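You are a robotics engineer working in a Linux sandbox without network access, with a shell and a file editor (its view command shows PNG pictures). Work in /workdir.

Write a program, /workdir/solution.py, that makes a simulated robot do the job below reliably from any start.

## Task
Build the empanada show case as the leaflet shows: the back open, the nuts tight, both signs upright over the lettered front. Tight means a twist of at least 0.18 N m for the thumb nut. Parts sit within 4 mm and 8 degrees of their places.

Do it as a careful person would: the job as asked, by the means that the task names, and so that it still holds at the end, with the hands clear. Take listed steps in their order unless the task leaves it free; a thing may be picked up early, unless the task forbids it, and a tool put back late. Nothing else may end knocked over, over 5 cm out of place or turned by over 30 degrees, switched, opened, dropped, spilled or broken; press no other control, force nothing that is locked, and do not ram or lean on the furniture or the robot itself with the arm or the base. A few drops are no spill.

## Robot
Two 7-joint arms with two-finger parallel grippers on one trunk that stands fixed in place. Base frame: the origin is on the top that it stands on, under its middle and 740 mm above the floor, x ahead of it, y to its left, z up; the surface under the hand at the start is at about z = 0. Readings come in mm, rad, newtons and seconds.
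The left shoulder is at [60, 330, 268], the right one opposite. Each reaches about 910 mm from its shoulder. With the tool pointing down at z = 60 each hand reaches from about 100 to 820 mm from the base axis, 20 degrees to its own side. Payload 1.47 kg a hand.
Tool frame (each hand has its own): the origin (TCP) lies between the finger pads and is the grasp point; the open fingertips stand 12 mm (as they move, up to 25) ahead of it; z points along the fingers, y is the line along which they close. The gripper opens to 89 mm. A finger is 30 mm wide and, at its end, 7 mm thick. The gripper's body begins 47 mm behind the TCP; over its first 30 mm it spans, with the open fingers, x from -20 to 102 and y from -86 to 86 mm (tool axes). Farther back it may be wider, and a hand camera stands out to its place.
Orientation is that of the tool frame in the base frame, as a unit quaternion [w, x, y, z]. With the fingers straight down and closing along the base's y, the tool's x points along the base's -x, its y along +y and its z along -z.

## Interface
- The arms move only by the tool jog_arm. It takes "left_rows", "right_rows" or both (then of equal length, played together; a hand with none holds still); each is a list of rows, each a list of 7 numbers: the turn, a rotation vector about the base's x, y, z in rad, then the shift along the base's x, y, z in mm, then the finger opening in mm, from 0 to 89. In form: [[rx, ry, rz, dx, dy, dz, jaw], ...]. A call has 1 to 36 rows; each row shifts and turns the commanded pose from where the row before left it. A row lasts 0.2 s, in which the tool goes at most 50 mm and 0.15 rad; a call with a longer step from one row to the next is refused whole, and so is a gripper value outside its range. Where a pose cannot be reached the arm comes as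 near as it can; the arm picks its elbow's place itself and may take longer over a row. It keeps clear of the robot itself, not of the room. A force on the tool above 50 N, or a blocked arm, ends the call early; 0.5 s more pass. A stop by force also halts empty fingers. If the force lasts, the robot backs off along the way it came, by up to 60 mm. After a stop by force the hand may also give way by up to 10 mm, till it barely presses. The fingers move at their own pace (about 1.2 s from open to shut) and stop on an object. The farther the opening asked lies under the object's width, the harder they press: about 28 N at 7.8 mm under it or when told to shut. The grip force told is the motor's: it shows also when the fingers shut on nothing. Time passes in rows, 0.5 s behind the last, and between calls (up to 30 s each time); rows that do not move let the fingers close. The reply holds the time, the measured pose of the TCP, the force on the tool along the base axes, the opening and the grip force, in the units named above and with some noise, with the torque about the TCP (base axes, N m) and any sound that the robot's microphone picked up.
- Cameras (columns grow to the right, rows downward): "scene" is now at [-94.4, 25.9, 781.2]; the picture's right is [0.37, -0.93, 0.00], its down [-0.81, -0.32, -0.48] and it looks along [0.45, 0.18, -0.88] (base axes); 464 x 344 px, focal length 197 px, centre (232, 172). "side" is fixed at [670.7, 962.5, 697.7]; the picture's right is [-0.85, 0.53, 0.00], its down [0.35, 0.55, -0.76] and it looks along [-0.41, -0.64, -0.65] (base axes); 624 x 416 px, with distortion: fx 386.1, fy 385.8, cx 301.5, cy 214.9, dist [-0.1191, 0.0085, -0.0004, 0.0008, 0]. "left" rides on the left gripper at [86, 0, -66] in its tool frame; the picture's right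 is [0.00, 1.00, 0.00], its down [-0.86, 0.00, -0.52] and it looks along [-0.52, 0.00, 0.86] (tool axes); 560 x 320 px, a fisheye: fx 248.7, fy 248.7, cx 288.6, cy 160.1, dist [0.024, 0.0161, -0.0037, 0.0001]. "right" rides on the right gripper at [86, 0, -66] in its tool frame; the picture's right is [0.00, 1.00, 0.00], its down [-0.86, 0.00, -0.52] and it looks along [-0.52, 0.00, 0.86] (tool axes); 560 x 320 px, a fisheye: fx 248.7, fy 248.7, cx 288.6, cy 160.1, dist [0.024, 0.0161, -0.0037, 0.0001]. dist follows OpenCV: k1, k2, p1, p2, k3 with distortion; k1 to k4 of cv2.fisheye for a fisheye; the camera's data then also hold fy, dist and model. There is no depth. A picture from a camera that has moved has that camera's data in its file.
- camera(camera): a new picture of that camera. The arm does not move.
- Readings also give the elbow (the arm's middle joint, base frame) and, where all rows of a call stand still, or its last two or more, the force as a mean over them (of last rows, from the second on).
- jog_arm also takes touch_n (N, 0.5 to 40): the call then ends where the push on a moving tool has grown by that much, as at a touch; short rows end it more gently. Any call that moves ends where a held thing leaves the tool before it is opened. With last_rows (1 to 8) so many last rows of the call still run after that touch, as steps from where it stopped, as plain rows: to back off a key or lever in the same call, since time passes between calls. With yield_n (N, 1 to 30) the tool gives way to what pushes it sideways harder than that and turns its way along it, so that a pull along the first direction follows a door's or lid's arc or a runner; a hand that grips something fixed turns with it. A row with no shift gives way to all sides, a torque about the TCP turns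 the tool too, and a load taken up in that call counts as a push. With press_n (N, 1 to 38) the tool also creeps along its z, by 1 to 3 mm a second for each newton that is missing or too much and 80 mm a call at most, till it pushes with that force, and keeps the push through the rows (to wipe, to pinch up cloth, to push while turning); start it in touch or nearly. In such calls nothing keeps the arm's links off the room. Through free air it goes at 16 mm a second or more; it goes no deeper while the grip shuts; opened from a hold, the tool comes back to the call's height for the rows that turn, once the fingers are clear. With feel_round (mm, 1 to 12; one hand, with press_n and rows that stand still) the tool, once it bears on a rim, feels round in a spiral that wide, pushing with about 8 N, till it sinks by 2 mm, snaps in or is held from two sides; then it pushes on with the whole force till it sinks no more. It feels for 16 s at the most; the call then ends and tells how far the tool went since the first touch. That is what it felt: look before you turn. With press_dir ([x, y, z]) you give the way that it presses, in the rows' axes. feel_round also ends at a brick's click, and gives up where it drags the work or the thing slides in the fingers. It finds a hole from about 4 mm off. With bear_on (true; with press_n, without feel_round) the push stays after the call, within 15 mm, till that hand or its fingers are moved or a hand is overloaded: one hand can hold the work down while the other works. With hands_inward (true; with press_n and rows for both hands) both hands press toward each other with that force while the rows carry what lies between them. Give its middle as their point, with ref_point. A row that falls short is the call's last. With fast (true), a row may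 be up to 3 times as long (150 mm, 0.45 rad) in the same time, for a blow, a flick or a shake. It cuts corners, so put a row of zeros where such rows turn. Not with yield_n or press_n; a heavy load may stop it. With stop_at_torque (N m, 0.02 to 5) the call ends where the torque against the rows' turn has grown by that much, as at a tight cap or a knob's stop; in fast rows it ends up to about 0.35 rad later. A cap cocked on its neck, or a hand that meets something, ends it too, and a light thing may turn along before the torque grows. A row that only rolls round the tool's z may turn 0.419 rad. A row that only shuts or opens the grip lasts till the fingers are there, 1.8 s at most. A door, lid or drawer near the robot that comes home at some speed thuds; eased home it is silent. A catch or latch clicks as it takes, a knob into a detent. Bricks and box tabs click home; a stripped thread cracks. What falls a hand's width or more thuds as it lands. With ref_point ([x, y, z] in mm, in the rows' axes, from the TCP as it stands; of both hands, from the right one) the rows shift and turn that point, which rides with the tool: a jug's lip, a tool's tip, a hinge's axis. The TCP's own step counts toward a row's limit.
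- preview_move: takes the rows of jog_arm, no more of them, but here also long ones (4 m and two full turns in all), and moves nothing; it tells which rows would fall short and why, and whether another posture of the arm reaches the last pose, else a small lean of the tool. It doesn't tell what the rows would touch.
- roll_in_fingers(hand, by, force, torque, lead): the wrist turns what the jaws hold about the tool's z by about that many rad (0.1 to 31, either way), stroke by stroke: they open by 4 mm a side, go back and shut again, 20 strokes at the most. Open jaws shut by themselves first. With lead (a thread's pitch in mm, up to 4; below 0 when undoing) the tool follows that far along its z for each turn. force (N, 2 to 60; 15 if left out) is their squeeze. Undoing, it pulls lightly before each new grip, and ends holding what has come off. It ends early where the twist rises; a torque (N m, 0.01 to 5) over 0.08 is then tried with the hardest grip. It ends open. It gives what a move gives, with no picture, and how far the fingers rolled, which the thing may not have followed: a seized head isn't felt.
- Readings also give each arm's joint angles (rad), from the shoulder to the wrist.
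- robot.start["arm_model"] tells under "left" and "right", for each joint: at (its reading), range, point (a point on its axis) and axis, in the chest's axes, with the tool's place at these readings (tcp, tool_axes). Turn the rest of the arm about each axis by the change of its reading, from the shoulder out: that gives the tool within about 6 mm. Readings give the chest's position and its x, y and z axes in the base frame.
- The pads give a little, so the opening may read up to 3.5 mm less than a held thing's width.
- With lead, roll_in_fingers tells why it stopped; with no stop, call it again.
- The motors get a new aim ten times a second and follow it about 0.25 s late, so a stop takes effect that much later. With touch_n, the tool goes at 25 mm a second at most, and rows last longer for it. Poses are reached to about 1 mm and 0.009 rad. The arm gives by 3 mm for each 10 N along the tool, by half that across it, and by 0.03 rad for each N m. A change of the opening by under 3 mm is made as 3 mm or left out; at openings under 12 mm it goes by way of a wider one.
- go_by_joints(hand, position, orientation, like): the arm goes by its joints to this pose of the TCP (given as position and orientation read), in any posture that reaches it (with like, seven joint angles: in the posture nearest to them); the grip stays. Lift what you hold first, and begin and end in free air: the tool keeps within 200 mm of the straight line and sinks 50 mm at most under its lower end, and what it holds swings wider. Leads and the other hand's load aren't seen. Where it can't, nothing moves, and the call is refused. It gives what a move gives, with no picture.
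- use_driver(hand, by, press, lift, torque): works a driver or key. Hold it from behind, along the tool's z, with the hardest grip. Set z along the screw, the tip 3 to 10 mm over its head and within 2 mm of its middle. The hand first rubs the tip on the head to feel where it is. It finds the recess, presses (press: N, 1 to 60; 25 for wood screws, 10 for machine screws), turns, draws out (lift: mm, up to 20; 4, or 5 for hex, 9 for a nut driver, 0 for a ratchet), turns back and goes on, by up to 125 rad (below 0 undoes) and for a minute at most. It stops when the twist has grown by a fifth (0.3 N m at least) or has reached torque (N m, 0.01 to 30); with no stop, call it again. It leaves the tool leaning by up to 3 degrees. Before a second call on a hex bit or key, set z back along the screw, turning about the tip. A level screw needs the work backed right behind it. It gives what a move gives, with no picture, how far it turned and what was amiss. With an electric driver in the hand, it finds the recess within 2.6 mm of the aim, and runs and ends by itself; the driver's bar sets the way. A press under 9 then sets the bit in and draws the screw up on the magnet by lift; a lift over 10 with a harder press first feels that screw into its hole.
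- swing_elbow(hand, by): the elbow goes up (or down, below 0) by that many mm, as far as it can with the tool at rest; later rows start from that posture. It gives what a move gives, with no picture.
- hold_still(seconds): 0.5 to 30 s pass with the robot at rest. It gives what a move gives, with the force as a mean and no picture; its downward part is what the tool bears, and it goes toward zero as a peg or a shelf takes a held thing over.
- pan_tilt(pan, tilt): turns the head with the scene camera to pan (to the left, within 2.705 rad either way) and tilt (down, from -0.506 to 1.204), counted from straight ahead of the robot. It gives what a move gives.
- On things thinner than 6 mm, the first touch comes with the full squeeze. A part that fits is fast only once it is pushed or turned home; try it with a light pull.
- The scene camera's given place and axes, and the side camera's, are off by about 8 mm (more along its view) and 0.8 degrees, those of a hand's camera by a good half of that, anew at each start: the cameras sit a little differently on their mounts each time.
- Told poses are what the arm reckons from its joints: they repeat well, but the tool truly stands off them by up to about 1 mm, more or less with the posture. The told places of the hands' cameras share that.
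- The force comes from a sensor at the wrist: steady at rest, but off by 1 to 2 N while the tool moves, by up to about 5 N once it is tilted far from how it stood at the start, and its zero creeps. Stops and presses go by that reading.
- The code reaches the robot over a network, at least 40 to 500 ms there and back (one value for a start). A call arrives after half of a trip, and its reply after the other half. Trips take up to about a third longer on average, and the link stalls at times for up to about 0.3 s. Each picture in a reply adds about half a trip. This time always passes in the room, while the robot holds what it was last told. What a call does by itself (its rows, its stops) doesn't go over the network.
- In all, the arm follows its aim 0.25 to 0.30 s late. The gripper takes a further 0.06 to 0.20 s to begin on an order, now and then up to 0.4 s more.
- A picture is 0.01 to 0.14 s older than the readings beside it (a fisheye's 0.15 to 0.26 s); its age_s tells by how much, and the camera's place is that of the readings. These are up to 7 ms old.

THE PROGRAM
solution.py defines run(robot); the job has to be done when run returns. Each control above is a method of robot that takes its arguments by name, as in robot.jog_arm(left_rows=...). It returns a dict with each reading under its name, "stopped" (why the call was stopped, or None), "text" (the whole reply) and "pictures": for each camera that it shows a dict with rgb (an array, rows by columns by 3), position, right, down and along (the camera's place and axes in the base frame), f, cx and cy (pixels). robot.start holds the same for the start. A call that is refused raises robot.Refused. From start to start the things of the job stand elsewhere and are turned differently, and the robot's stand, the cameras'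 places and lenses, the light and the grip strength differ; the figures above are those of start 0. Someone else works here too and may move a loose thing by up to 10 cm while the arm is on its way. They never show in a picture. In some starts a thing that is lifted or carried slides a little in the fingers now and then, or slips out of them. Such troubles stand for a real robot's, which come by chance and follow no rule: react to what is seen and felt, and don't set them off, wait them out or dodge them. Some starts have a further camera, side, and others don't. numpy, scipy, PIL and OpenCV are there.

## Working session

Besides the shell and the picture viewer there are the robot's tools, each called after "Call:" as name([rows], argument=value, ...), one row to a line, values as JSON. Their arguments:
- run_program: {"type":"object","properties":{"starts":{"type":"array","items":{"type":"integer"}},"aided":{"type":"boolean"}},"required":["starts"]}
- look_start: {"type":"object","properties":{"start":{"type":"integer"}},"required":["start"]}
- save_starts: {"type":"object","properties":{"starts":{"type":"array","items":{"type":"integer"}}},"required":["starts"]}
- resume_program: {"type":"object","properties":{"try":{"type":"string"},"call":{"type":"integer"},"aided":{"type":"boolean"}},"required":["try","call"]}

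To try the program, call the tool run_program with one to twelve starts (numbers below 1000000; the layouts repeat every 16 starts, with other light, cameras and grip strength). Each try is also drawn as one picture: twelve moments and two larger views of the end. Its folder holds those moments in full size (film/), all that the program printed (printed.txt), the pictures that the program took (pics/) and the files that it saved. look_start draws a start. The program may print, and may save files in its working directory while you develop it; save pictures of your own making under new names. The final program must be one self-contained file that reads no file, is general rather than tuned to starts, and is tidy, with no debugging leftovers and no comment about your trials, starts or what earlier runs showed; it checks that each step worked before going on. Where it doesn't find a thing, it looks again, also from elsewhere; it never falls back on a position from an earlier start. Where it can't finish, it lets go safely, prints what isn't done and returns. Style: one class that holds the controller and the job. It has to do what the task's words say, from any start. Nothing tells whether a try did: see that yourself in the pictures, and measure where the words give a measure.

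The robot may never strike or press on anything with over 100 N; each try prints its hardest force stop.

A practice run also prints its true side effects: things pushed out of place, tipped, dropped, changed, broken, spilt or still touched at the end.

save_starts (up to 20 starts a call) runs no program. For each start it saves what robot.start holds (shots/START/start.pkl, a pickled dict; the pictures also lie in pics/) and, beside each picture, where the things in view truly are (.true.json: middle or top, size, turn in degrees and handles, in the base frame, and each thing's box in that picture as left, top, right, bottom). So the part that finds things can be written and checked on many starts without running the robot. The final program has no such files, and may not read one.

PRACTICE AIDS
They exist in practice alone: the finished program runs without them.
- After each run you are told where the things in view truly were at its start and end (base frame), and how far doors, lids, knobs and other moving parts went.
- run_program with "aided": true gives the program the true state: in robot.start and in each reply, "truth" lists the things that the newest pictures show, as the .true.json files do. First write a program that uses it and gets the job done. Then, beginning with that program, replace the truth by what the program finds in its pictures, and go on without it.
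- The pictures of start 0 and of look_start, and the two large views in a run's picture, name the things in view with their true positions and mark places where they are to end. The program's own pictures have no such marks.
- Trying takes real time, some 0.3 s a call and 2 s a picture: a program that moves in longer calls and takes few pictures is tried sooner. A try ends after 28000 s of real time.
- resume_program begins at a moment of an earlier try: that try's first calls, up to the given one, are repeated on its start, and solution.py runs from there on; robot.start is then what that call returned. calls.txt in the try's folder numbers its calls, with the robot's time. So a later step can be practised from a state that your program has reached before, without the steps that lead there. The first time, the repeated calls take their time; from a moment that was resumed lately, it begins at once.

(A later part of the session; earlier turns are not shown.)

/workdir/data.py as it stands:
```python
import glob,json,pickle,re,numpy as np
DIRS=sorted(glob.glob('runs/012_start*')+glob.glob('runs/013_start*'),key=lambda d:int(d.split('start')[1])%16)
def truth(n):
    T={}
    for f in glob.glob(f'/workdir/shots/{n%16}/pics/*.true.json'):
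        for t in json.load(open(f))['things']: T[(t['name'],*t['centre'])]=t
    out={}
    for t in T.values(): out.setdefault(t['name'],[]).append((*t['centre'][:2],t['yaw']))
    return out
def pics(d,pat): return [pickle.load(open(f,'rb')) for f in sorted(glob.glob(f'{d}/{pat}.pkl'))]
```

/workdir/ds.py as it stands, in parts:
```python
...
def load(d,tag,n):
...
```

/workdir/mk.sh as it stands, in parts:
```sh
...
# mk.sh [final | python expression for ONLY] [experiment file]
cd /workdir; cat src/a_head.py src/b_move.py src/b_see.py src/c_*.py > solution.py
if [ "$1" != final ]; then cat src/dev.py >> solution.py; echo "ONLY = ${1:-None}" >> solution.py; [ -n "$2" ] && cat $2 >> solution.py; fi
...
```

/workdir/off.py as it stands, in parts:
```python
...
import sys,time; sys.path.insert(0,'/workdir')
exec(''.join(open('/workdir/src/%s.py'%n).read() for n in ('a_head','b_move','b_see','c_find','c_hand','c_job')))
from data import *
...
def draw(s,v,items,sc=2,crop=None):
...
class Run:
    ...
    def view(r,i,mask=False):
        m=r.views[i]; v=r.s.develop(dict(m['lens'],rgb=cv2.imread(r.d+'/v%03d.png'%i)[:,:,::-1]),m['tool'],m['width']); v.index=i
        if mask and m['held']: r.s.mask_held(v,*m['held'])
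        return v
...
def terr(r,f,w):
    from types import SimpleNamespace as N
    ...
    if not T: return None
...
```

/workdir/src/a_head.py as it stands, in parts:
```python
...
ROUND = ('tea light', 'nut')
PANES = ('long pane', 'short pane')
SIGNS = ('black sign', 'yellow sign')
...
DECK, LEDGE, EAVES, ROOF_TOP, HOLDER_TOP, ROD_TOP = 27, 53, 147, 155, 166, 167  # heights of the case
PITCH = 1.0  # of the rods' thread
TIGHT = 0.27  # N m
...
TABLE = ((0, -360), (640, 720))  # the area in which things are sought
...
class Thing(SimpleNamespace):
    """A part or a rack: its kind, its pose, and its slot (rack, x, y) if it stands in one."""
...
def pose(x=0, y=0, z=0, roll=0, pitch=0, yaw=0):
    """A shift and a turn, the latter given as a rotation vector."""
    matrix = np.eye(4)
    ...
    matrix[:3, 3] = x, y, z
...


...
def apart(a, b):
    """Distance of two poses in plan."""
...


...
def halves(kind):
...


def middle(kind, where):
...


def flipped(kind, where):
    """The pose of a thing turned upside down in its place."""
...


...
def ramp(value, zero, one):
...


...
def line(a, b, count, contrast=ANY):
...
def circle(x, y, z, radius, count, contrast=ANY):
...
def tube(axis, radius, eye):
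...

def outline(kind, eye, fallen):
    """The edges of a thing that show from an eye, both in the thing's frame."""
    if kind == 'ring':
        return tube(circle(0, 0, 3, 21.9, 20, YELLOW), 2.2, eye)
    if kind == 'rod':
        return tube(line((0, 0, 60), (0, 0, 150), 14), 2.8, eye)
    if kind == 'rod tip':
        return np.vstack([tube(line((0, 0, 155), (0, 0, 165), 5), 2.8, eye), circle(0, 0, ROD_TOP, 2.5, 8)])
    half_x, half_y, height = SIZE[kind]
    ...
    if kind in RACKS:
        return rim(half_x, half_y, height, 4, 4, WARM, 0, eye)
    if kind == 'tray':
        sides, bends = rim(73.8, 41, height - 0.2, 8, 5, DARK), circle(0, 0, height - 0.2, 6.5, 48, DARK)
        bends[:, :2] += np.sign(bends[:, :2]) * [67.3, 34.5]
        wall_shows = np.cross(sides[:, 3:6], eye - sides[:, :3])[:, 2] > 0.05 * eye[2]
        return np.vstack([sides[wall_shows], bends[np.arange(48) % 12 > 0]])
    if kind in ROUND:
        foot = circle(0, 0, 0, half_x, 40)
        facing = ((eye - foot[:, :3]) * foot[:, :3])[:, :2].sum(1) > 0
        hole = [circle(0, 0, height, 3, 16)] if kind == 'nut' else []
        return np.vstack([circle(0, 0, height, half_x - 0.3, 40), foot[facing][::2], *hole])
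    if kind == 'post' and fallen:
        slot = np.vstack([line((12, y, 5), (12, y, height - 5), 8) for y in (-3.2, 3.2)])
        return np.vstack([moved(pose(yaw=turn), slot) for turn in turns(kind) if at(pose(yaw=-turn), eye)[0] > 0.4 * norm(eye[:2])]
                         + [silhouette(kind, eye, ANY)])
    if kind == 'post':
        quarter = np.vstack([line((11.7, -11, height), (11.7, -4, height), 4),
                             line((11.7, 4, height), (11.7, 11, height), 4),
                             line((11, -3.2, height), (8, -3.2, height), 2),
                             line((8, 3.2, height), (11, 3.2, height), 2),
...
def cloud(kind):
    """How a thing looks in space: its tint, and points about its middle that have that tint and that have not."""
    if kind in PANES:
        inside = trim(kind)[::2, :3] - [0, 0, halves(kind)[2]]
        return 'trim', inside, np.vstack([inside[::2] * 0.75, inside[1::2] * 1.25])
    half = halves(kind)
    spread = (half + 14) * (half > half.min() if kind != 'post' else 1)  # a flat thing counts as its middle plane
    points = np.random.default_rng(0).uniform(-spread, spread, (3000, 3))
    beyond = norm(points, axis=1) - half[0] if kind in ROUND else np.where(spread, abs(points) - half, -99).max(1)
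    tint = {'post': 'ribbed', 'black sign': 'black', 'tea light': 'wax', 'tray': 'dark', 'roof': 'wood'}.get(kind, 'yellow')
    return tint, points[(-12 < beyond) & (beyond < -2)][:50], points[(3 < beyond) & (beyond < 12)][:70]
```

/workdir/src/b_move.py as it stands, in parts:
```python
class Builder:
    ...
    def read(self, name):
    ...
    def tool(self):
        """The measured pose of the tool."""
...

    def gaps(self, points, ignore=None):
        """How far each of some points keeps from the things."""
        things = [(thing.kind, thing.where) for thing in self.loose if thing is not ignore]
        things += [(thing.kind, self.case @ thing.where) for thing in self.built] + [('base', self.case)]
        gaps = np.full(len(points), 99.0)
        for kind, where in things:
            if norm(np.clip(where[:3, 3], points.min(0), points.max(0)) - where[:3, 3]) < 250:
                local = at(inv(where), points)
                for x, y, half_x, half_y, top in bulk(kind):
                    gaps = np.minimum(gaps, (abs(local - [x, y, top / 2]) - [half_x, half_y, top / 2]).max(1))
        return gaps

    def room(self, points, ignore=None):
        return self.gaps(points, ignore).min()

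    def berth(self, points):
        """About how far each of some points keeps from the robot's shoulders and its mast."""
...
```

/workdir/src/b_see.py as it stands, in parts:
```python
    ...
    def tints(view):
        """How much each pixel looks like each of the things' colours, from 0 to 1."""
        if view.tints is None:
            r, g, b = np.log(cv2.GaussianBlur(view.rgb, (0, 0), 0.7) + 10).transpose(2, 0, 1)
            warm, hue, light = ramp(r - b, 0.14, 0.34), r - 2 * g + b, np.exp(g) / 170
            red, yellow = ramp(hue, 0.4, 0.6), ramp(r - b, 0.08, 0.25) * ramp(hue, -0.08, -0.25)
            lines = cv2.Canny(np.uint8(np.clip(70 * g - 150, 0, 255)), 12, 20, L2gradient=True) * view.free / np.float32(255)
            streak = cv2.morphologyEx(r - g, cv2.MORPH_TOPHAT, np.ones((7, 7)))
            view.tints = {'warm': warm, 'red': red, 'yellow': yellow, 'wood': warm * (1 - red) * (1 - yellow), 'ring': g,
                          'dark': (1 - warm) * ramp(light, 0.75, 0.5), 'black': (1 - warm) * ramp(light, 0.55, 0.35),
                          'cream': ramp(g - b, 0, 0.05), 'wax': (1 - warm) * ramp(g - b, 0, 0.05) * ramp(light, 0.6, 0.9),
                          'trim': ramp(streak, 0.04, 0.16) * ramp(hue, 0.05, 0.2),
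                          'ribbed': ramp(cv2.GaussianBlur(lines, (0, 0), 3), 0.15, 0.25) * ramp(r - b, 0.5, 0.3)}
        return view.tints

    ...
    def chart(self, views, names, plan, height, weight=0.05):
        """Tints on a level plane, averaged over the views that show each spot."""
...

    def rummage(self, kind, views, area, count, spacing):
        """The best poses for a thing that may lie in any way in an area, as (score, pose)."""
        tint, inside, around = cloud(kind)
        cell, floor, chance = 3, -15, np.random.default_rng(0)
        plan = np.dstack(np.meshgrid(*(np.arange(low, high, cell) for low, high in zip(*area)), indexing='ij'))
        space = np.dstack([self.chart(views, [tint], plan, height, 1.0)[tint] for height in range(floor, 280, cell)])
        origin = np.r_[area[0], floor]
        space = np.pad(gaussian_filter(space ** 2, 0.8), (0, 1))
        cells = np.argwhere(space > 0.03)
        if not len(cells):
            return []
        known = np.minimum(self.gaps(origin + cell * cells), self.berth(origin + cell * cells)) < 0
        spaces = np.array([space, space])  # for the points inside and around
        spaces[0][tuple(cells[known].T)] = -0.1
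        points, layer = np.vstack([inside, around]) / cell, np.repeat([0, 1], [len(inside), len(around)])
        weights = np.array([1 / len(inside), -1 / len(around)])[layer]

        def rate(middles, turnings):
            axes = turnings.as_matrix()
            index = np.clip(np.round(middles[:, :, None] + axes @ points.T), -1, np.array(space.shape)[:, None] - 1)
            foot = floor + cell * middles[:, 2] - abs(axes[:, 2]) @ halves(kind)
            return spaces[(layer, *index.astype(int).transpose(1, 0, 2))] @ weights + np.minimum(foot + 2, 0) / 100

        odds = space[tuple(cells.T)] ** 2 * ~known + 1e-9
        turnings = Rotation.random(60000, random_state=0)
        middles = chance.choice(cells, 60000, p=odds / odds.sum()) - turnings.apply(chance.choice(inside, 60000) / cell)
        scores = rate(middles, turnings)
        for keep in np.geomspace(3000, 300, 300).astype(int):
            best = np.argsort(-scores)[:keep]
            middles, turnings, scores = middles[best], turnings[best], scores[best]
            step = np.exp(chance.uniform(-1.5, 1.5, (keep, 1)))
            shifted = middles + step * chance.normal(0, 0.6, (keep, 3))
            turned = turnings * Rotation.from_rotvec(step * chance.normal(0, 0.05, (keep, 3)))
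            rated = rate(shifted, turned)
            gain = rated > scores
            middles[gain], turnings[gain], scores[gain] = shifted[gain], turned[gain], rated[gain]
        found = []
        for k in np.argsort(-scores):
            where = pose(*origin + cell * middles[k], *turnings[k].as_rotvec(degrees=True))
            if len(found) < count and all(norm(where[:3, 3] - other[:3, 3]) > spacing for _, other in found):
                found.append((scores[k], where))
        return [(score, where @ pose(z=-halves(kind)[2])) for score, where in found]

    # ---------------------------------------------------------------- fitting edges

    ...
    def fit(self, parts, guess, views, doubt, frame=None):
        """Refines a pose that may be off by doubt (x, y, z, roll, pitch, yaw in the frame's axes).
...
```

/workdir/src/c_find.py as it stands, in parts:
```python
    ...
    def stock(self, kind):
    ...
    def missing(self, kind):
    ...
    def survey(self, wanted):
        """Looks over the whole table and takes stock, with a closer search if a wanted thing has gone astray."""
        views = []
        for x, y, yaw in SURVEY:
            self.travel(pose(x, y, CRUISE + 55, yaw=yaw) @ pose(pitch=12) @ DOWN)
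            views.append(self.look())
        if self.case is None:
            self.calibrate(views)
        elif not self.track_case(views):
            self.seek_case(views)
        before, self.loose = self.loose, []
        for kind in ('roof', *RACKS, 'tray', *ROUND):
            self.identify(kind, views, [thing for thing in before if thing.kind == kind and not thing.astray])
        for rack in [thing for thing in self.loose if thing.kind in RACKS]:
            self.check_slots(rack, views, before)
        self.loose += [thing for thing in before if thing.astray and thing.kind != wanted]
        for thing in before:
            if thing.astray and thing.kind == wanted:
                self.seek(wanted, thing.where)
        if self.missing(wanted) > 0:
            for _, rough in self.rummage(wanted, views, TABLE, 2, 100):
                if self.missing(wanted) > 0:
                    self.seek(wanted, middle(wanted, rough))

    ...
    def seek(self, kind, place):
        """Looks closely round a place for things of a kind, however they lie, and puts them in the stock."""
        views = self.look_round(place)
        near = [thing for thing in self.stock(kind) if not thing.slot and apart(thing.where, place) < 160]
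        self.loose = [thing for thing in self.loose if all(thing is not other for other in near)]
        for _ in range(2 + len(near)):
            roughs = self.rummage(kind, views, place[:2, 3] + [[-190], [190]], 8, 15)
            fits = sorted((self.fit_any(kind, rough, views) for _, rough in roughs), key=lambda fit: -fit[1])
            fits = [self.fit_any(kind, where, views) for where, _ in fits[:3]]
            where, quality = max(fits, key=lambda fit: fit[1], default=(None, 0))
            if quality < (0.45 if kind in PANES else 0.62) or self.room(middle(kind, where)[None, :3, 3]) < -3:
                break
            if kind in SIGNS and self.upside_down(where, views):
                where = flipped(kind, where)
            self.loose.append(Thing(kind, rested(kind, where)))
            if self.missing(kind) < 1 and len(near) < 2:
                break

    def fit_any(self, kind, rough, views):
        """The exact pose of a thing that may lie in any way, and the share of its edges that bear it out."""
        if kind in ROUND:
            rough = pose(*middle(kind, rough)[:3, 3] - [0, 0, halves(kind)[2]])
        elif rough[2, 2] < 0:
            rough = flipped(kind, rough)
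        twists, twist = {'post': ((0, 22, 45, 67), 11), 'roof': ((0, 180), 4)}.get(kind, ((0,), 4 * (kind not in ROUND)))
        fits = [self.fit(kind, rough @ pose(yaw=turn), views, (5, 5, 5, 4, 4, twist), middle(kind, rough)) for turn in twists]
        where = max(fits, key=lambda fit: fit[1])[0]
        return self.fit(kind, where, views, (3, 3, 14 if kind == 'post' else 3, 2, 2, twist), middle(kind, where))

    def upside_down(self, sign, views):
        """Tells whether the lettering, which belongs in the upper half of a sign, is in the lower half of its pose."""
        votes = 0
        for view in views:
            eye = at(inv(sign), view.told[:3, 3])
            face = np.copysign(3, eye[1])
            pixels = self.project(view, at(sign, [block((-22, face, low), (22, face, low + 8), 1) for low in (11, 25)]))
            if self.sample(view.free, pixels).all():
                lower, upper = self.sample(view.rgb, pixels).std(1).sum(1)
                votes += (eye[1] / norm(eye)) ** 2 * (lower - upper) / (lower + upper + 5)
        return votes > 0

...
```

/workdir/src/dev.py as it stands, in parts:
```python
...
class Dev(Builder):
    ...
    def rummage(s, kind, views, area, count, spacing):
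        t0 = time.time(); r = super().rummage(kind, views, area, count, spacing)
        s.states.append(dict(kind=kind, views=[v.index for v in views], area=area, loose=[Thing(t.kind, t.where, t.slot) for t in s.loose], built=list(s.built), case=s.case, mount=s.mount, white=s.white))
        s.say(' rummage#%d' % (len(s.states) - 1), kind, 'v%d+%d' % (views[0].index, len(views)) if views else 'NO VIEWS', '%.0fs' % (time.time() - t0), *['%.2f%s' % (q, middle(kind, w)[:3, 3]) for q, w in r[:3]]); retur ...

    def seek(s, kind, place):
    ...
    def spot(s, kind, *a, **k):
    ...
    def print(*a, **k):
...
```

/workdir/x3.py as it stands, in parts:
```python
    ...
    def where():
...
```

View /workdir/v/a.png

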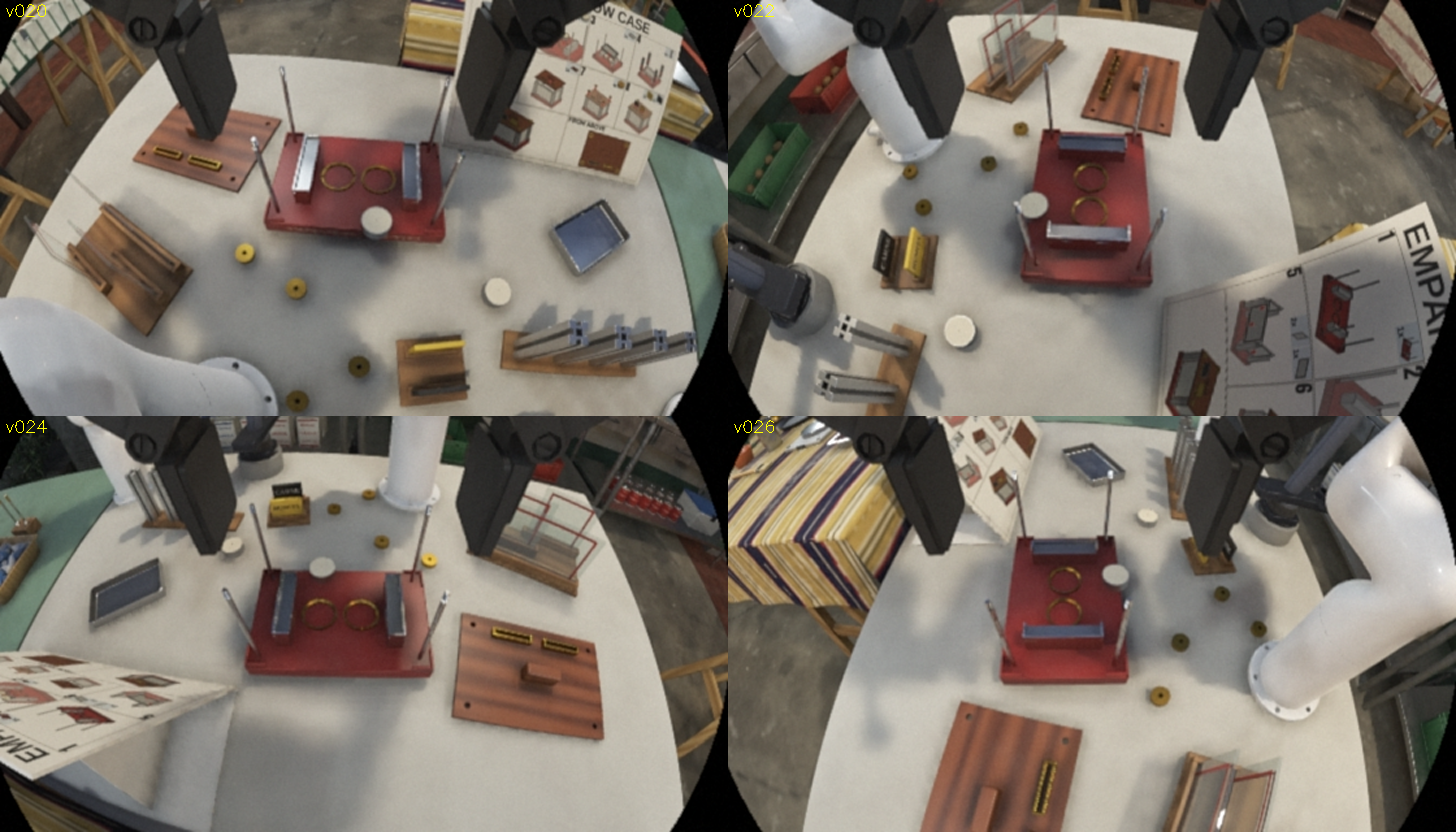

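```bash
cd /workdir; python3 - <<'E'
import re
def sub(f, a, b):
    s = open('src/'+f).read(); assert s.count(a) == 1, (f, a, s.count(a)); open('src/'+f, 'w').write(s.replace(a, b))
# --- round things in any pose
sub('a_head.py', '''def outline(kind, eye, fallen):''', '''def drum(radius, low, high, count, eye):
    """The edges of a cylinder that show from an eye."""
    ends = []
    for z, shows in ((high, eye[2] > high), (low, eye[2] < low)):
        end = circle(0, 0, z, radius - 0.3 * shows, count)
        facing = ((eye - end[:, :3]) * end[:, :3])[:, :2].sum(1) > 0
        ends.append(end if shows else end[facing][::2])
    return np.vstack(ends)


def outline(kind, eye, fallen):''')
sub('a_head.py', '''        foot = circle(0, 0, 0, half_x, 40)
        facing = ((eye - foot[:, :3]) * foot[:, :3])[:, :2].sum(1) > 0
        hole = [circle(0, 0, height, 3, 16)] if kind == 'nut' else []
        return np.vstack([circle(0, 0, height, half_x - 0.3, 40), foot[facing][::2], *hole])
''', '''        low = COLLAR * (kind == 'nut')
        edges = [drum(half_x, low, height, 40, eye)]
        if fallen:
            edges.append(tube(line((0, 0, low), (0, 0, height), 4), half_x, eye))
        if kind == 'nut' and eye[2] > height:
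            edges.append(circle(0, 0, height, 3, 16))
        if kind == 'nut' and eye[2] < 0:
            edges += [circle(0, 0, 0, 3, 8), circle(0, 0, 0, 6.3, 20)]
        return np.vstack(edges)
''')
sub('a_head.py', '''PITCH = 1.0''', '''COLLAR = 4  # height of the narrow foot of a nut
PITCH = 1.0''')
sub('a_head.py', '''    beyond = norm(points, axis=1) - half[0] if kind in ROUND else np.where(spread, abs(points) - half, -99).max(1)
    tint = {'post': 'ribbed', 'black sign': 'black', 'tea light': 'wax', 'tray': 'dark', 'roof': 'wood'}.get(kind, 'yellow')
''', '''    beyond = norm(points, axis=1) - half[0] if kind in ROUND else np.where(spread, abs(points) - half, -99).max(1)
    tint = {'post': 'ribbed', 'black sign': 'black', 'tray': 'dark', 'roof': 'wood'}.get(kind, 'yellow')
''')
sub('b_see.py', '''                          'cream': ramp(g - b, 0, 0.05), 'wax': (1 - warm) * ramp(g - b, 0, 0.05) * ramp(light, 0.6, 0.9),
                          'trim': ramp(streak, 0.04, 0.16) * ramp(hue, 0.05, 0.2),
''', '''                          'cream': ramp(g - b, 0, 0.05), 'trim': ramp(streak, 0.04, 0.16) * ramp(hue, 0.05, 0.2),
''')
E
cat > t4.py <<'E'
from off import *
import collections
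# close-up fits of nuts: upright against flipped, and against the earlier result
rows=[]
for d in sorted(glob.glob('runs/018_start*')+glob.glob('runs/029_start3')+glob.glob('runs/030_start7[014]')):
    try: r=Run(d[5:])
    except Exception as e: print(d,e); continue
    for k,f in enumerate(r.fits):
        if f['kind']=='nut' and len(f['views'])==1 and f['doubt'] is not None and f['doubt'][0]==7 and isinstance(f.get('parts','nut'),(str,list)):
            v=r.view(f['views'][0]); g=f['guess']; fr=pose(*middle('nut',g)[:3,3])
            w,q=r.s.fit('nut',g,[v],f['doubt'],fr); w2,q2=r.s.fit('nut',flipped('nut',g),[v],f['doubt'],fr)
            e0,e1=terr(r,f,f['where']),terr(r,f,w)
            rows.append((v.tool[2,3]<200,f['q'],q,q2,*(e0[:2] if e0 is not None else (99,99)),*(e1[:2] if e1 is not None else (99,99))))
            if q2>q-0.12 or q<0.7: print(d,k,'v',f['views'],'z%.0f'%v.tool[2,3],'old %.2f new %.2f flipped %.2f'%(f['q'],q,q2),w[:3,3])
R=np.array(rows,float)
for c in (0,1):
    A=R[R[:,0]==c]; B=A[abs(A[:,4:6]).max(1)<5]; print('close' if c else 'high',len(A),'q',A[:,1:4].mean(0),'err old',norm(B[:,4:6],axis=1).mean(),'new',norm(B[:,6:8],axis=1).mean())
E
python3 t4.py
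```

```text
runs/018_start49 332 v [138] z54 old 0.06 new 0.06 flipped 0.00 [257.01 146.43   0.  ]
runs/018_start55 361 v [133] z52 old 0.26 new 0.23 flipped 0.09 [248.54 250.46   0.  ]
runs/018_start60 209 v [100] z54 old 0.28 new 0.24 flipped 0.14 [214.02 547.03   0.  ]
runs/030_start70 209 v [118] z315 old 0.79 new 0.79 flipped 0.79 [207.4   53.45  14.14]
runs/030_start70 210 v [119] z68 old 0.35 new 0.35 flipped 0.34 [201.28  60.7   14.14]
runs/030_start70 235 v [136] z60 old 0.60 new 0.67 flipped 0.36 [210.65  60.41   6.86]
runs/030_start70 237 v [138] z53 old 0.49 new 0.43 flipped 0.65 [332.68   2.13   0.  ]
runs/030_start70 385 v [206] z315 old 0.71 new 0.75 flipped 0.66 [328.85 115.83 151.51]
runs/030_start70 386 v [207] z205 old 0.54 new 0.60 flipped 0.56 [329.35 115.76 151.51]
runs/030_start70 423 v [226] z205 old 0.46 new 0.54 flipped 0.45 [329.32 115.89 151.57]
high 95 q [0.87 0.94 0.71] err old 1.2763888059978807 new 1.2488367123981485
close 91 q [0.81 0.87 0.49] err old 1.0310430065942653 new 1.0447188283447784
```

```bash
cd /workdir; cat > t.py <<'E'
from off import *
r=Run('030_start70'); ims=[]
for k in (210,235,237,386):
    f=r.fits[k]; v=r.view(f['views'][0]); g=f['guess']; fr=pose(*middle('nut',g)[:3,3])
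    for gg in (g,flipped('nut',g)):
        w,q=r.s.fit('nut',gg,[v],f['doubt'],fr); im=draw(r.s,v,[('nut',w)],4,330); cv2.putText(im,'%d %.2f'%(k,q),(4,14),0,.5,(0,255,255),1); ims.append(im)
cv2.imwrite('v/a.png',np.vstack([np.hstack(ims[0::2]),np.hstack(ims[1::2])])[:,:,::-1])
E
python3 t.py; ./lg runs/030_start70/log.txt | grep -E "nut" | grep -E "any#|stock nut|PRINT|DROP|take" | cut -c1-200
```

```text
 701.5 take nut [246.4 226.5 0. ] slant 0 
 730.0 DROP nut [212.9 167.8 239.5]
 733.4 PRINT nut: the nut left the fingers
 798.7 stock nut [169.5 376. 6.5] z axis [0. 0. 1.] vs truth [-0.5 1. -0.5] 0.0 z0 tilt 0/0
 798.7 stock nut [208.6 53.5 20.6] z axis [-0. -0. 1.] vs truth [-12.4 -247.5 13.6] 0.0 z0 tilt 0/0
 798.7 stock nut [166.7 269.9 6.5] z axis [-0. 0. 1.] vs truth [-54.3 -31.1 -0.5] 0.0 z0 tilt 0/0
 858.3 stock nut [208.6 53.5 20.6] z axis [-0. -0. 1.] vs truth [-12.4 -247.5 13.6] 0.0 z0 tilt 0/0
 858.3 stock nut [166.9 269.9 6.5] z axis [-0. 0. 1.] vs truth [-54.1 -31.1 -0.5] 0.0 z0 tilt 0/0
 858.3 stock nut [169.8 375.9 6.5] z axis [-0. 0. 1.] vs truth [-0.2 0.9 -0.5] 0.0 z0 tilt 0/0
 858.3 take nut [208.6 53.5 14.1] slant 0 
 898.8 PRINT nut: the fingers missed the nut
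 963.5 stock nut [167. 270.1 6.5] z axis [-0. 0. 1.] vs truth [-54. -30.9 -0.5] 0.0 z0 tilt 0/0
 963.5 stock nut [169.5 376. 6.5] z axis [-0. 0. 1.] vs truth [-0.5 1. -0.5] 0.0 z0 tilt 0/0
 963.5 stock nut [220.4 301.3 6.5] z axis [0. 0. 1.] vs truth [-0.6 0.3 -0.5] 0.0 z0 tilt 0/0
 963.5 stock nut [210.9 60.8 13.4] z axis [-0. 0. 1.] vs truth [-10.1 -240.2 6.4] 0.0 z0 tilt 0/0
 963.5 take nut [210.9 60.8 6.9] slant 0 
1024.2 take nut [330. -2.4 0. ] slant 0 
1386.5 PRINT nut: the nut never came tight
1473.0 stock nut [166.8 269.9 6.5] z axis [-0. 0. 1.] vs truth [-54.2 -31.1 -0.5] 0.0 z0 tilt 0/0
1473.0 stock nut [169.6 375.9 6.5] z axis [-0. 0. 1.] vs truth [-0.4 0.9 -0.5] 0.0 z0 tilt 0/0
1530.9 stock nut [166.8 269.9 6.5] z axis [-0. 0. 1.] vs truth [-54.2 -31.1 -0.5] 0.0 z0 tilt 0/0
1530.9 stock nut [169.6 375.9 6.5] z axis [-0. 0. 1.] vs truth [-0.4 0.9 -0.5] 0.0 z0 tilt 0/0
1530.9 take nut [166.8 269.9 0. ] slant 0 
1582.9 take nut [330. -2.4 0. ] slant 0 
1650.9 PRINT nut: the nut found no way in
1706.1 PRINT nut: the nut found no way in
1761.2 PRINT nut: the nut found no way in
1763.5 PRINT nut: the nut would not go in
1853.8 stock nut [169.5 375.9 6.5] z axis [-0. 0. 1.] vs truth [-0.5 0.9 -0.5] 0.0 z0 tilt 0/0
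1853.8 stock nut [220.3 301.2 6.5] z axis [0. 0. 1.] vs truth [-0.7 0.2 -0.5] 0.0 z0 tilt 0/0
1853.8 stock nut [328.8 115.8 158. ] z axis [0. -0. 1.] vs truth [107.8 -185.2 151. ] 0.0 z0 tilt 0/0
1853.8 stock nut [360.2 -3. 6.5] z axis [-0. -0. 1.] vs truth [139.2 -304. -0.5] 0.0 z0 tilt 0/0
1853.8 take nut [328.8 115.8 151.5] slant 0 
2253.1 PRINT nut: the nut never came tight
2335.6 stock nut [169.4 376. 6.5] z axis [-0. 0. 1.] vs truth [-0.6 1. -0.5] 0.0 z0 tilt 0/0
2335.6 stock nut [220.2 301.2 6.5] z axis [0. 0. 1.] vs truth [-0.8 0.2 -0.5] 0.0 z0 tilt 0/0
2335.6 stock nut [329. 115.9 158.1] z axis [-0. -0. 1.] vs truth [108. -185.1 151.1] 0.0 z0 tilt 0/0
2335.6 stock nut [360. -3.1 6.5] z axis [-0. 0. 1.] vs truth [139. -304.1 -0.5] 0.0 z0 tilt 0/0
2335.6 take nut [329. 115.9 151.6] slant 0 
2723.7 PRINT nut: the nut never came tight
2723.7 PRINT GAVE UP nut 
```

View /workdir/v/a.png

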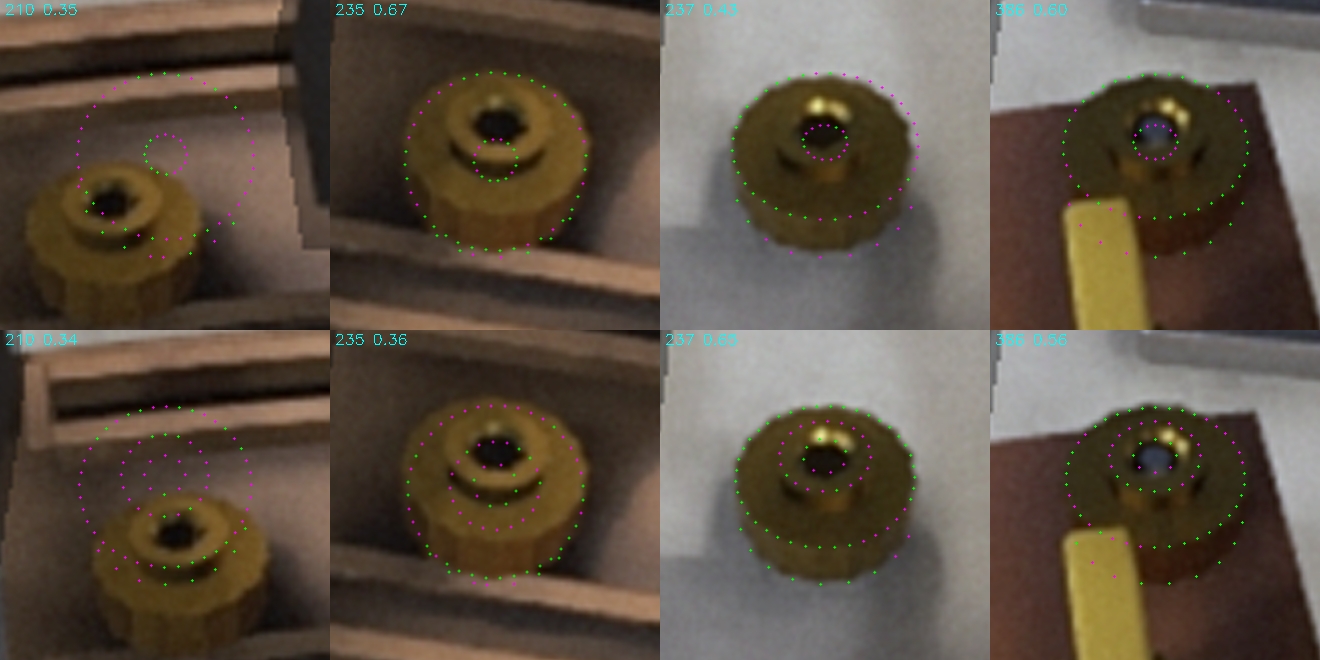

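```bash
cd /workdir; cat > ed.py <<'E'
def sub(f, a, b):
    s = open('/workdir/src/'+f+'.py').read(); assert s.count(a) == 1, (f, a, s.count(a)); open('/workdir/src/'+f+'.py', 'w').write(s.replace(a, b))
def span(f, a, z, b):
    """replace from a up to (not including) z"""
    s = open('/workdir/src/'+f+'.py').read(); assert s.count(a) == 1, (f, a, s.count(a)); i = s.index(a); j = s.index(z, i + 1) if z else len(s)
    open('/workdir/src/'+f+'.py', 'w').write(s[:i] + b + s[j:])
E
python3 - <<'E'
from ed import *
sub('a_head', "edges += [circle(0, 0, 0, 3, 8), circle(0, 0, 0, 6.3, 20)]", "edges += [circle(0, 0, 0, 2.7, 12), drum(6, 0, low, 16, eye)]")
span('b_move', "    def gaps(self", "        gaps = np.full", '''    def things(self, ignore=None):
        """The kind and pose of all that is known."""
        return ([(thing.kind, thing.where) for thing in self.loose if thing is not ignore]
                + [(thing.kind, self.case @ thing.where) for thing in self.built] + [('base', self.case)])

    def fellows(self, kind):
        return [(other, where) for other, where in self.things() if other == kind]

    @staticmethod
    def gaps(points, things):
        """How far each of some points keeps from some things."""
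''')
sub('b_move', "return self.gaps(points, ignore).min()", "return self.gaps(points, self.things(ignore)).min()")
span('b_see', "    def rummage(self", "    # ---------------------------------------------------------------- fitting", '''    def rummage(self, kind, views, area, count, spacing):
        """The best poses for one more thing of a kind that may lie in any way in an area."""
        if kind == 'tea light':  # it has the table's colour, but its rim shows
            guesses = [guess for floor in range(0, LEDGE + 12, 7) for guess in self.spot(kind, views, self.fellows(kind), 2, area, floor)]
        else:
            guesses = self.match_cloud(kind, views, area)
        found = []
        for _, where in sorted(guesses, key=lambda guess: -guess[0]):
            if len(found) < count and all(norm((middle(kind, where) - middle(kind, other))[:3, 3]) > spacing for other in found):
                found.append(where)
        return found

    def match_cloud(self, kind, views, area):
        """Poses at which the views agree on the tint of a thing, as (score, pose): drawn at random, then bettered."""
        tint, inside, around = cloud(kind)
        cell, floor, chance = 3, -15, np.random.default_rng(0)
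        plan = np.dstack(np.meshgrid(*(np.arange(low, high, cell) for low, high in zip(*area)), indexing='ij'))
        space = np.dstack([np.float32(self.chart(views, [tint], plan, height, 1.0)[tint]) for height in range(floor, 280, cell)])
        origin = np.r_[area[0], floor]
        space = np.pad(gaussian_filter(space ** 2, 0.8), (0, 1))
        cells = np.argwhere(space > 0.03)
        if not len(cells):
            return []
        places = np.float32(origin + cell * cells)
        known = (self.gaps(places, self.things()) < 0) | (self.gaps(places, self.fellows(kind)) < 7) | (self.berth(places) < 0)
        spaces = np.array([space, space])  # for the points inside and around
        spaces[0][tuple(cells[known].T)] = -0.1
        points, layer = np.vstack([inside, around]) / cell, np.repeat([0, 1], [len(inside), len(around)])
        weights = np.array([1 / len(inside), -1 / len(around)])[layer]

        def rate(middles, turnings):
            axes = turnings.as_matrix()
            index = np.clip(np.round(middles[:, :, None] + axes @ points.T), -1, np.array(space.shape)[:, None] - 1)
            foot = floor + cell * middles[:, 2] - abs(axes[:, 2]) @ halves(kind)
            return spaces[(layer, *index.astype(int).transpose(1, 0, 2))] @ weights + np.minimum(foot + 2, 0) / 100

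        odds = np.float64(space[tuple(cells.T)]) ** 2 * ~known + 1e-9
        turnings = Rotation.random(60000, random_state=0)
        middles = chance.choice(cells, 60000, p=odds / odds.sum()) - turnings.apply(chance.choice(inside, 60000) / cell)
        scores = np.concatenate([rate(middles[k:k + 3000], turnings[k:k + 3000]) for k in range(0, 60000, 3000)])
        for keep in np.geomspace(3000, 300, 60 if kind in ROUND else 300).astype(int):
            best = np.argsort(-scores)[:keep]
            middles, turnings, scores = middles[best], turnings[best], scores[best]
            step = np.exp(chance.uniform(-1.5, 1.5, (keep, 1)))
            shifted = middles + step * chance.normal(0, 0.6, (keep, 3))
            turned = turnings * Rotation.from_rotvec(step * chance.normal(0, 0.05, (keep, 3)))
            rated = rate(shifted, turned)
            gain = rated > scores
            middles[gain], turnings[gain], scores[gain] = shifted[gain], turned[gain], rated[gain]
        return [(score, pose(*origin + cell * centre, *turn) @ pose(z=-halves(kind)[2]))
                for score, centre, turn in zip(scores, middles, turnings.as_rotvec(degrees=True))]

''')
sub('c_find', "for _, rough in self.rummage(wanted, views, TABLE, 2, 100):", "for rough in self.rummage(wanted, views, TABLE, 2, 100):")
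span('c_find', "            roughs = self.rummage", "            if kind in SIGNS and self.upside", '''            roughs = self.rummage(kind, views, place[:2, 3] + [[-190], [190]], 8, 15)
            fits = sorted((self.fit_any(kind, rough, views) for rough in roughs), key=lambda fit: -fit[1])
            fits = [self.fit_any(kind, where, views) for where, _ in fits[:4]]
            where, quality = max((fit for fit in fits if self.vacant(kind, fit[0])), key=lambda fit: fit[1], default=(None, 0))
            if quality < (0.45 if kind in PANES else 0.62):
                break
''')
span('c_find', "    def fit_any(self", "    def upside_down", '''    def vacant(self, kind, where):
        """Tells whether a thing could be at a pose without being inside another or one that is already known."""
        centre = middle(kind, where)[None, :3, 3]
        return self.room(centre) > -3 and self.gaps(centre, self.fellows(kind))[0] > 5

    def fit_any(self, kind, rough, views):
        """The exact pose of a thing that may lie in any way, and the share of its edges that bear it out."""
        if rough[2, 2] < 0:
            rough = flipped(kind, rough)
        if kind in ROUND:
            options, tilt, twist = [rough, pose(*middle(kind, rough)[:3, 3] - [0, 0, halves(kind)[2]])], 15, 0
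            options += [flipped(kind, option) for option in options if kind == 'nut']
        else:
            twists, twist = {'post': ((0, 22, 45, 67), 11), 'roof': ((0, 180), 4)}.get(kind, ((0,), 4))
            options, tilt = [rough @ pose(yaw=turn) for turn in twists], 4
        fits = [self.fit(kind, option, views, (5, 5, 5, tilt, tilt, twist), middle(kind, option)) for option in options]
        where = max(fits, key=lambda fit: fit[1])[0]
        return self.fit(kind, where, views, (3, 3, 14 if kind == 'post' else 3, tilt / 2, tilt / 2, twist), middle(kind, where))

''')
sub('dev', "*['%.2f%s' % (q, middle(kind, w)[:3, 3]) for q, w in r[:3]]", "*[middle(kind, w)[:3, 3] for w in r[:3]]")
E
cat >> off.py <<'E'
def state(r,k):
    S=pickle.load(open(r.d+'/states.pkl','rb'))
    if k is None: return S
    x=S[k]; s=r.s; s.case=x['case']; s.loose=[Thing(*t) for t in x['loose']]; s.built=[Thing(*t) for t in x['built']]; s.mount=x['mount']
    return x['kind'],[r.view(i) for i in x['views']],x['area']
E
cat > t.py <<'E'
from off import *
ims=[]
for d in ('030_start70','030_start74'):
    r=Run(d); S=state(r,None); print(d,[(k,x['kind'],x['views'][0],len([t for t in x['loose'] if t[0]==x['kind']])) for k,x in enumerate(S)])
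E
python3 t.py
```

```text
030_start70 [(0, 'tea light', 20, 1), (1, 'yellow sign', 80, 0), (2, 'nut', 102, 1), (3, 'nut', 102, 2), (4, 'nut', 102, 3), (5, 'nut', 95, 3), (6, 'nut', 110, 1), (7, 'nut', 110, 2), (8, 'nut', 110, 3), (9, 'nut', 127, 3), (10, 'nut', 143, 3), (11, 'nut', 150, 0), (12, 'nut', 150, 1), (13, 'nut', 150, 2), (14, 'nut', 158, 2), (15, 'nut', 191, 3), (16, 'nut', 198, 2), (17, 'nut', 198, 3), (18, 'nut', 210, 3), (19, 'nut', 217, 2), (20, 'nut', 217, 3)]
030_start74 [(0, 'tea light', 20, 1), (1, 'black sign', 78, 0), (2, 'yellow sign', 105, 0), (3, 'nut', 129, 2), (4, 'nut', 129, 3), (5, 'nut', 122, 3), (6, 'nut', 137, 0), (7, 'nut', 137, 1), (8, 'nut', 137, 2), (9, 'nut', 145, 1), (10, 'nut', 145, 2), (11, 'nut', 145, 3)]
```

```bash
cd /workdir; python3 - <<'E'
from ed import *
span('c_find', "        near = [thing for thing in self.stock(kind)", "            roughs =", '''        doubtful = [thing for thing in self.stock(kind) if not thing.slot and apart(thing.where, place) < 160
                    and self.fit(kind, thing.where, views, (2, 2, 0, 0, 0, 0))[1] < 0.85]
        self.loose = [thing for thing in self.loose if all(thing is not other for other in doubtful)]
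        while self.missing(kind) > 0:
''')
sub('c_find', '''            if self.missing(kind) < 1 and len(near) < 2:
                break
''', '')
E
cat > t5.py <<'E'
from off import *
import resource
ims=[]
for d,k in (('030_start70',4),('030_start70',9),('030_start70',17),('030_start74',4),('030_start74',0),('030_start70',0)):
    r=Run(d); kind,views,area=state(r,k); s=r.s; s.look_round=lambda p:views; place=pose(*np.mean(area,0)); t0=time.time()
    log=[]; fa=s.fit_any
    def fit_any(*a):
        w,q=fa(*a); log.append((q,w)); return w,q
    s.fit_any=fit_any; n=list(s.loose)
    print(d,k,kind,'known',[(t.where[:2,3].round().tolist(),round(s.fit(kind,t.where,views,(2,2,0,0,0,0))[1],2)) for t in s.stock(kind)])
    s.seek(kind,place)
    print('  %.0fs'%(time.time()-t0),resource.getrusage(0).ru_maxrss//1000,'MB',['%.2f %s z%.2f'%(q,middle(kind,w)[:3,3].round(),w[2,2]) for q,w in sorted(log,key=lambda a:-a[0])[:5]])
    for t in s.loose:
        if all(t is not o for o in n):
            print('  new',middle(kind,t.where)[:3,3],t.where[:3,2]); vs=sorted(views,key=lambda v:norm(v.told[:3,3]-t.where[:3,3]))
            ims.append(np.hstack([draw(s,v,[(kind,t.where)],6,220) for v in vs[:6]]))
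cv2.imwrite('v/a.png',np.vstack(ims)[:,:,::-1])
E
python3 t5.py
```

```text
030_start70 4 nut known [([169.0, 376.0], np.float64(0.78)), ([209.0, 53.0], np.float64(0.63)), ([167.0, 270.0], np.float64(0.92))]
  25s 408 MB ['0.93 [167. 270.   6.] z1.00', '0.83 [220. 301.   6.] z1.00', '0.83 [220. 301.   6.] z1.00', '0.80 [213.  54.  17.] z0.84', '0.80 [213.  54.  17.] z0.84']
  new [213.03  53.59  17.3 ] [-0.54 -0.02  0.84]
  new [220.35 301.11   6.5 ] [-0.  0.  1.]
030_start70 9 nut known [([167.0, 270.0], np.float64(0.92)), ([170.0, 376.0], np.float64(0.83)), ([220.0, 301.0], np.float64(0.83))]
  6s 408 MB ['0.79 [212.  61.  17.] z0.85', '0.77 [212.  61.  16.] z0.84']
  new [212.17  60.69  16.21] [-0.54 -0.07  0.84]
030_start70 17 nut known [([169.0, 376.0], np.float64(0.71)), ([220.0, 301.0], np.float64(0.57)), ([329.0, 116.0], np.float64(0.85))]
  15s 446 MB ['0.86 [329. 116. 158.] z1.00', '0.85 [329. 116. 158.] z1.00', '0.75 [360.  -3.   6.] z1.00', '0.74 [360.  -3.   6.] z1.00', '0.74 [360.  -3.   6.] z1.00']
  new [328.81 115.86 158.13] [ 0. -0.  1.]
  new [360.28  -3.22   6.5 ] [-0.  0.  1.]
030_start74 4 nut known [([178.0, 290.0], np.float64(0.77)), ([190.0, 212.0], np.float64(0.73)), ([159.0, 142.0], np.float64(0.79))]
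  17s 480 MB ['0.82 [159. 141.   7.] z0.99', '0.82 [159. 141.   7.] z0.99', '0.82 [159. 141.   7.] z0.99', '0.82 [159. 141.   7.] z0.99', '0.64 [226.  91.   8.] z0.91']
  new [159.2  141.36   6.5 ] [-0.  0.  1.]
  new [225.57  91.58   6.69] [0.   0.29 0.96]
030_start74 0 tea light known [([270.0, -37.0], np.float64(0.97))]
  11s 480 MB ['0.81 [388. 202.  39.] z0.98', '0.81 [388. 202.  39.] z0.98', '0.30 [391. 326.   6.] z0.99', '0.28 [391. 326.   6.] z0.99', '0.24 [466. 305.  15.] z0.95']
  new [388.42 201.89  39.38] [ 0.17 -0.07  0.98]
030_start70 0 tea light known [([442.0, 32.0], np.float64(0.98))]
  11s 480 MB ['0.90 [378. 199.  35.] z1.00', '0.90 [378. 199.  35.] z1.00', '0.90 [378. 199.  35.] z1.00', '0.90 [378. 199.  35.] z1.00', '0.37 [477.  78.  72.] z0.94']
  new [377.94 198.54  35.02] [-0. -0.  1.]
```

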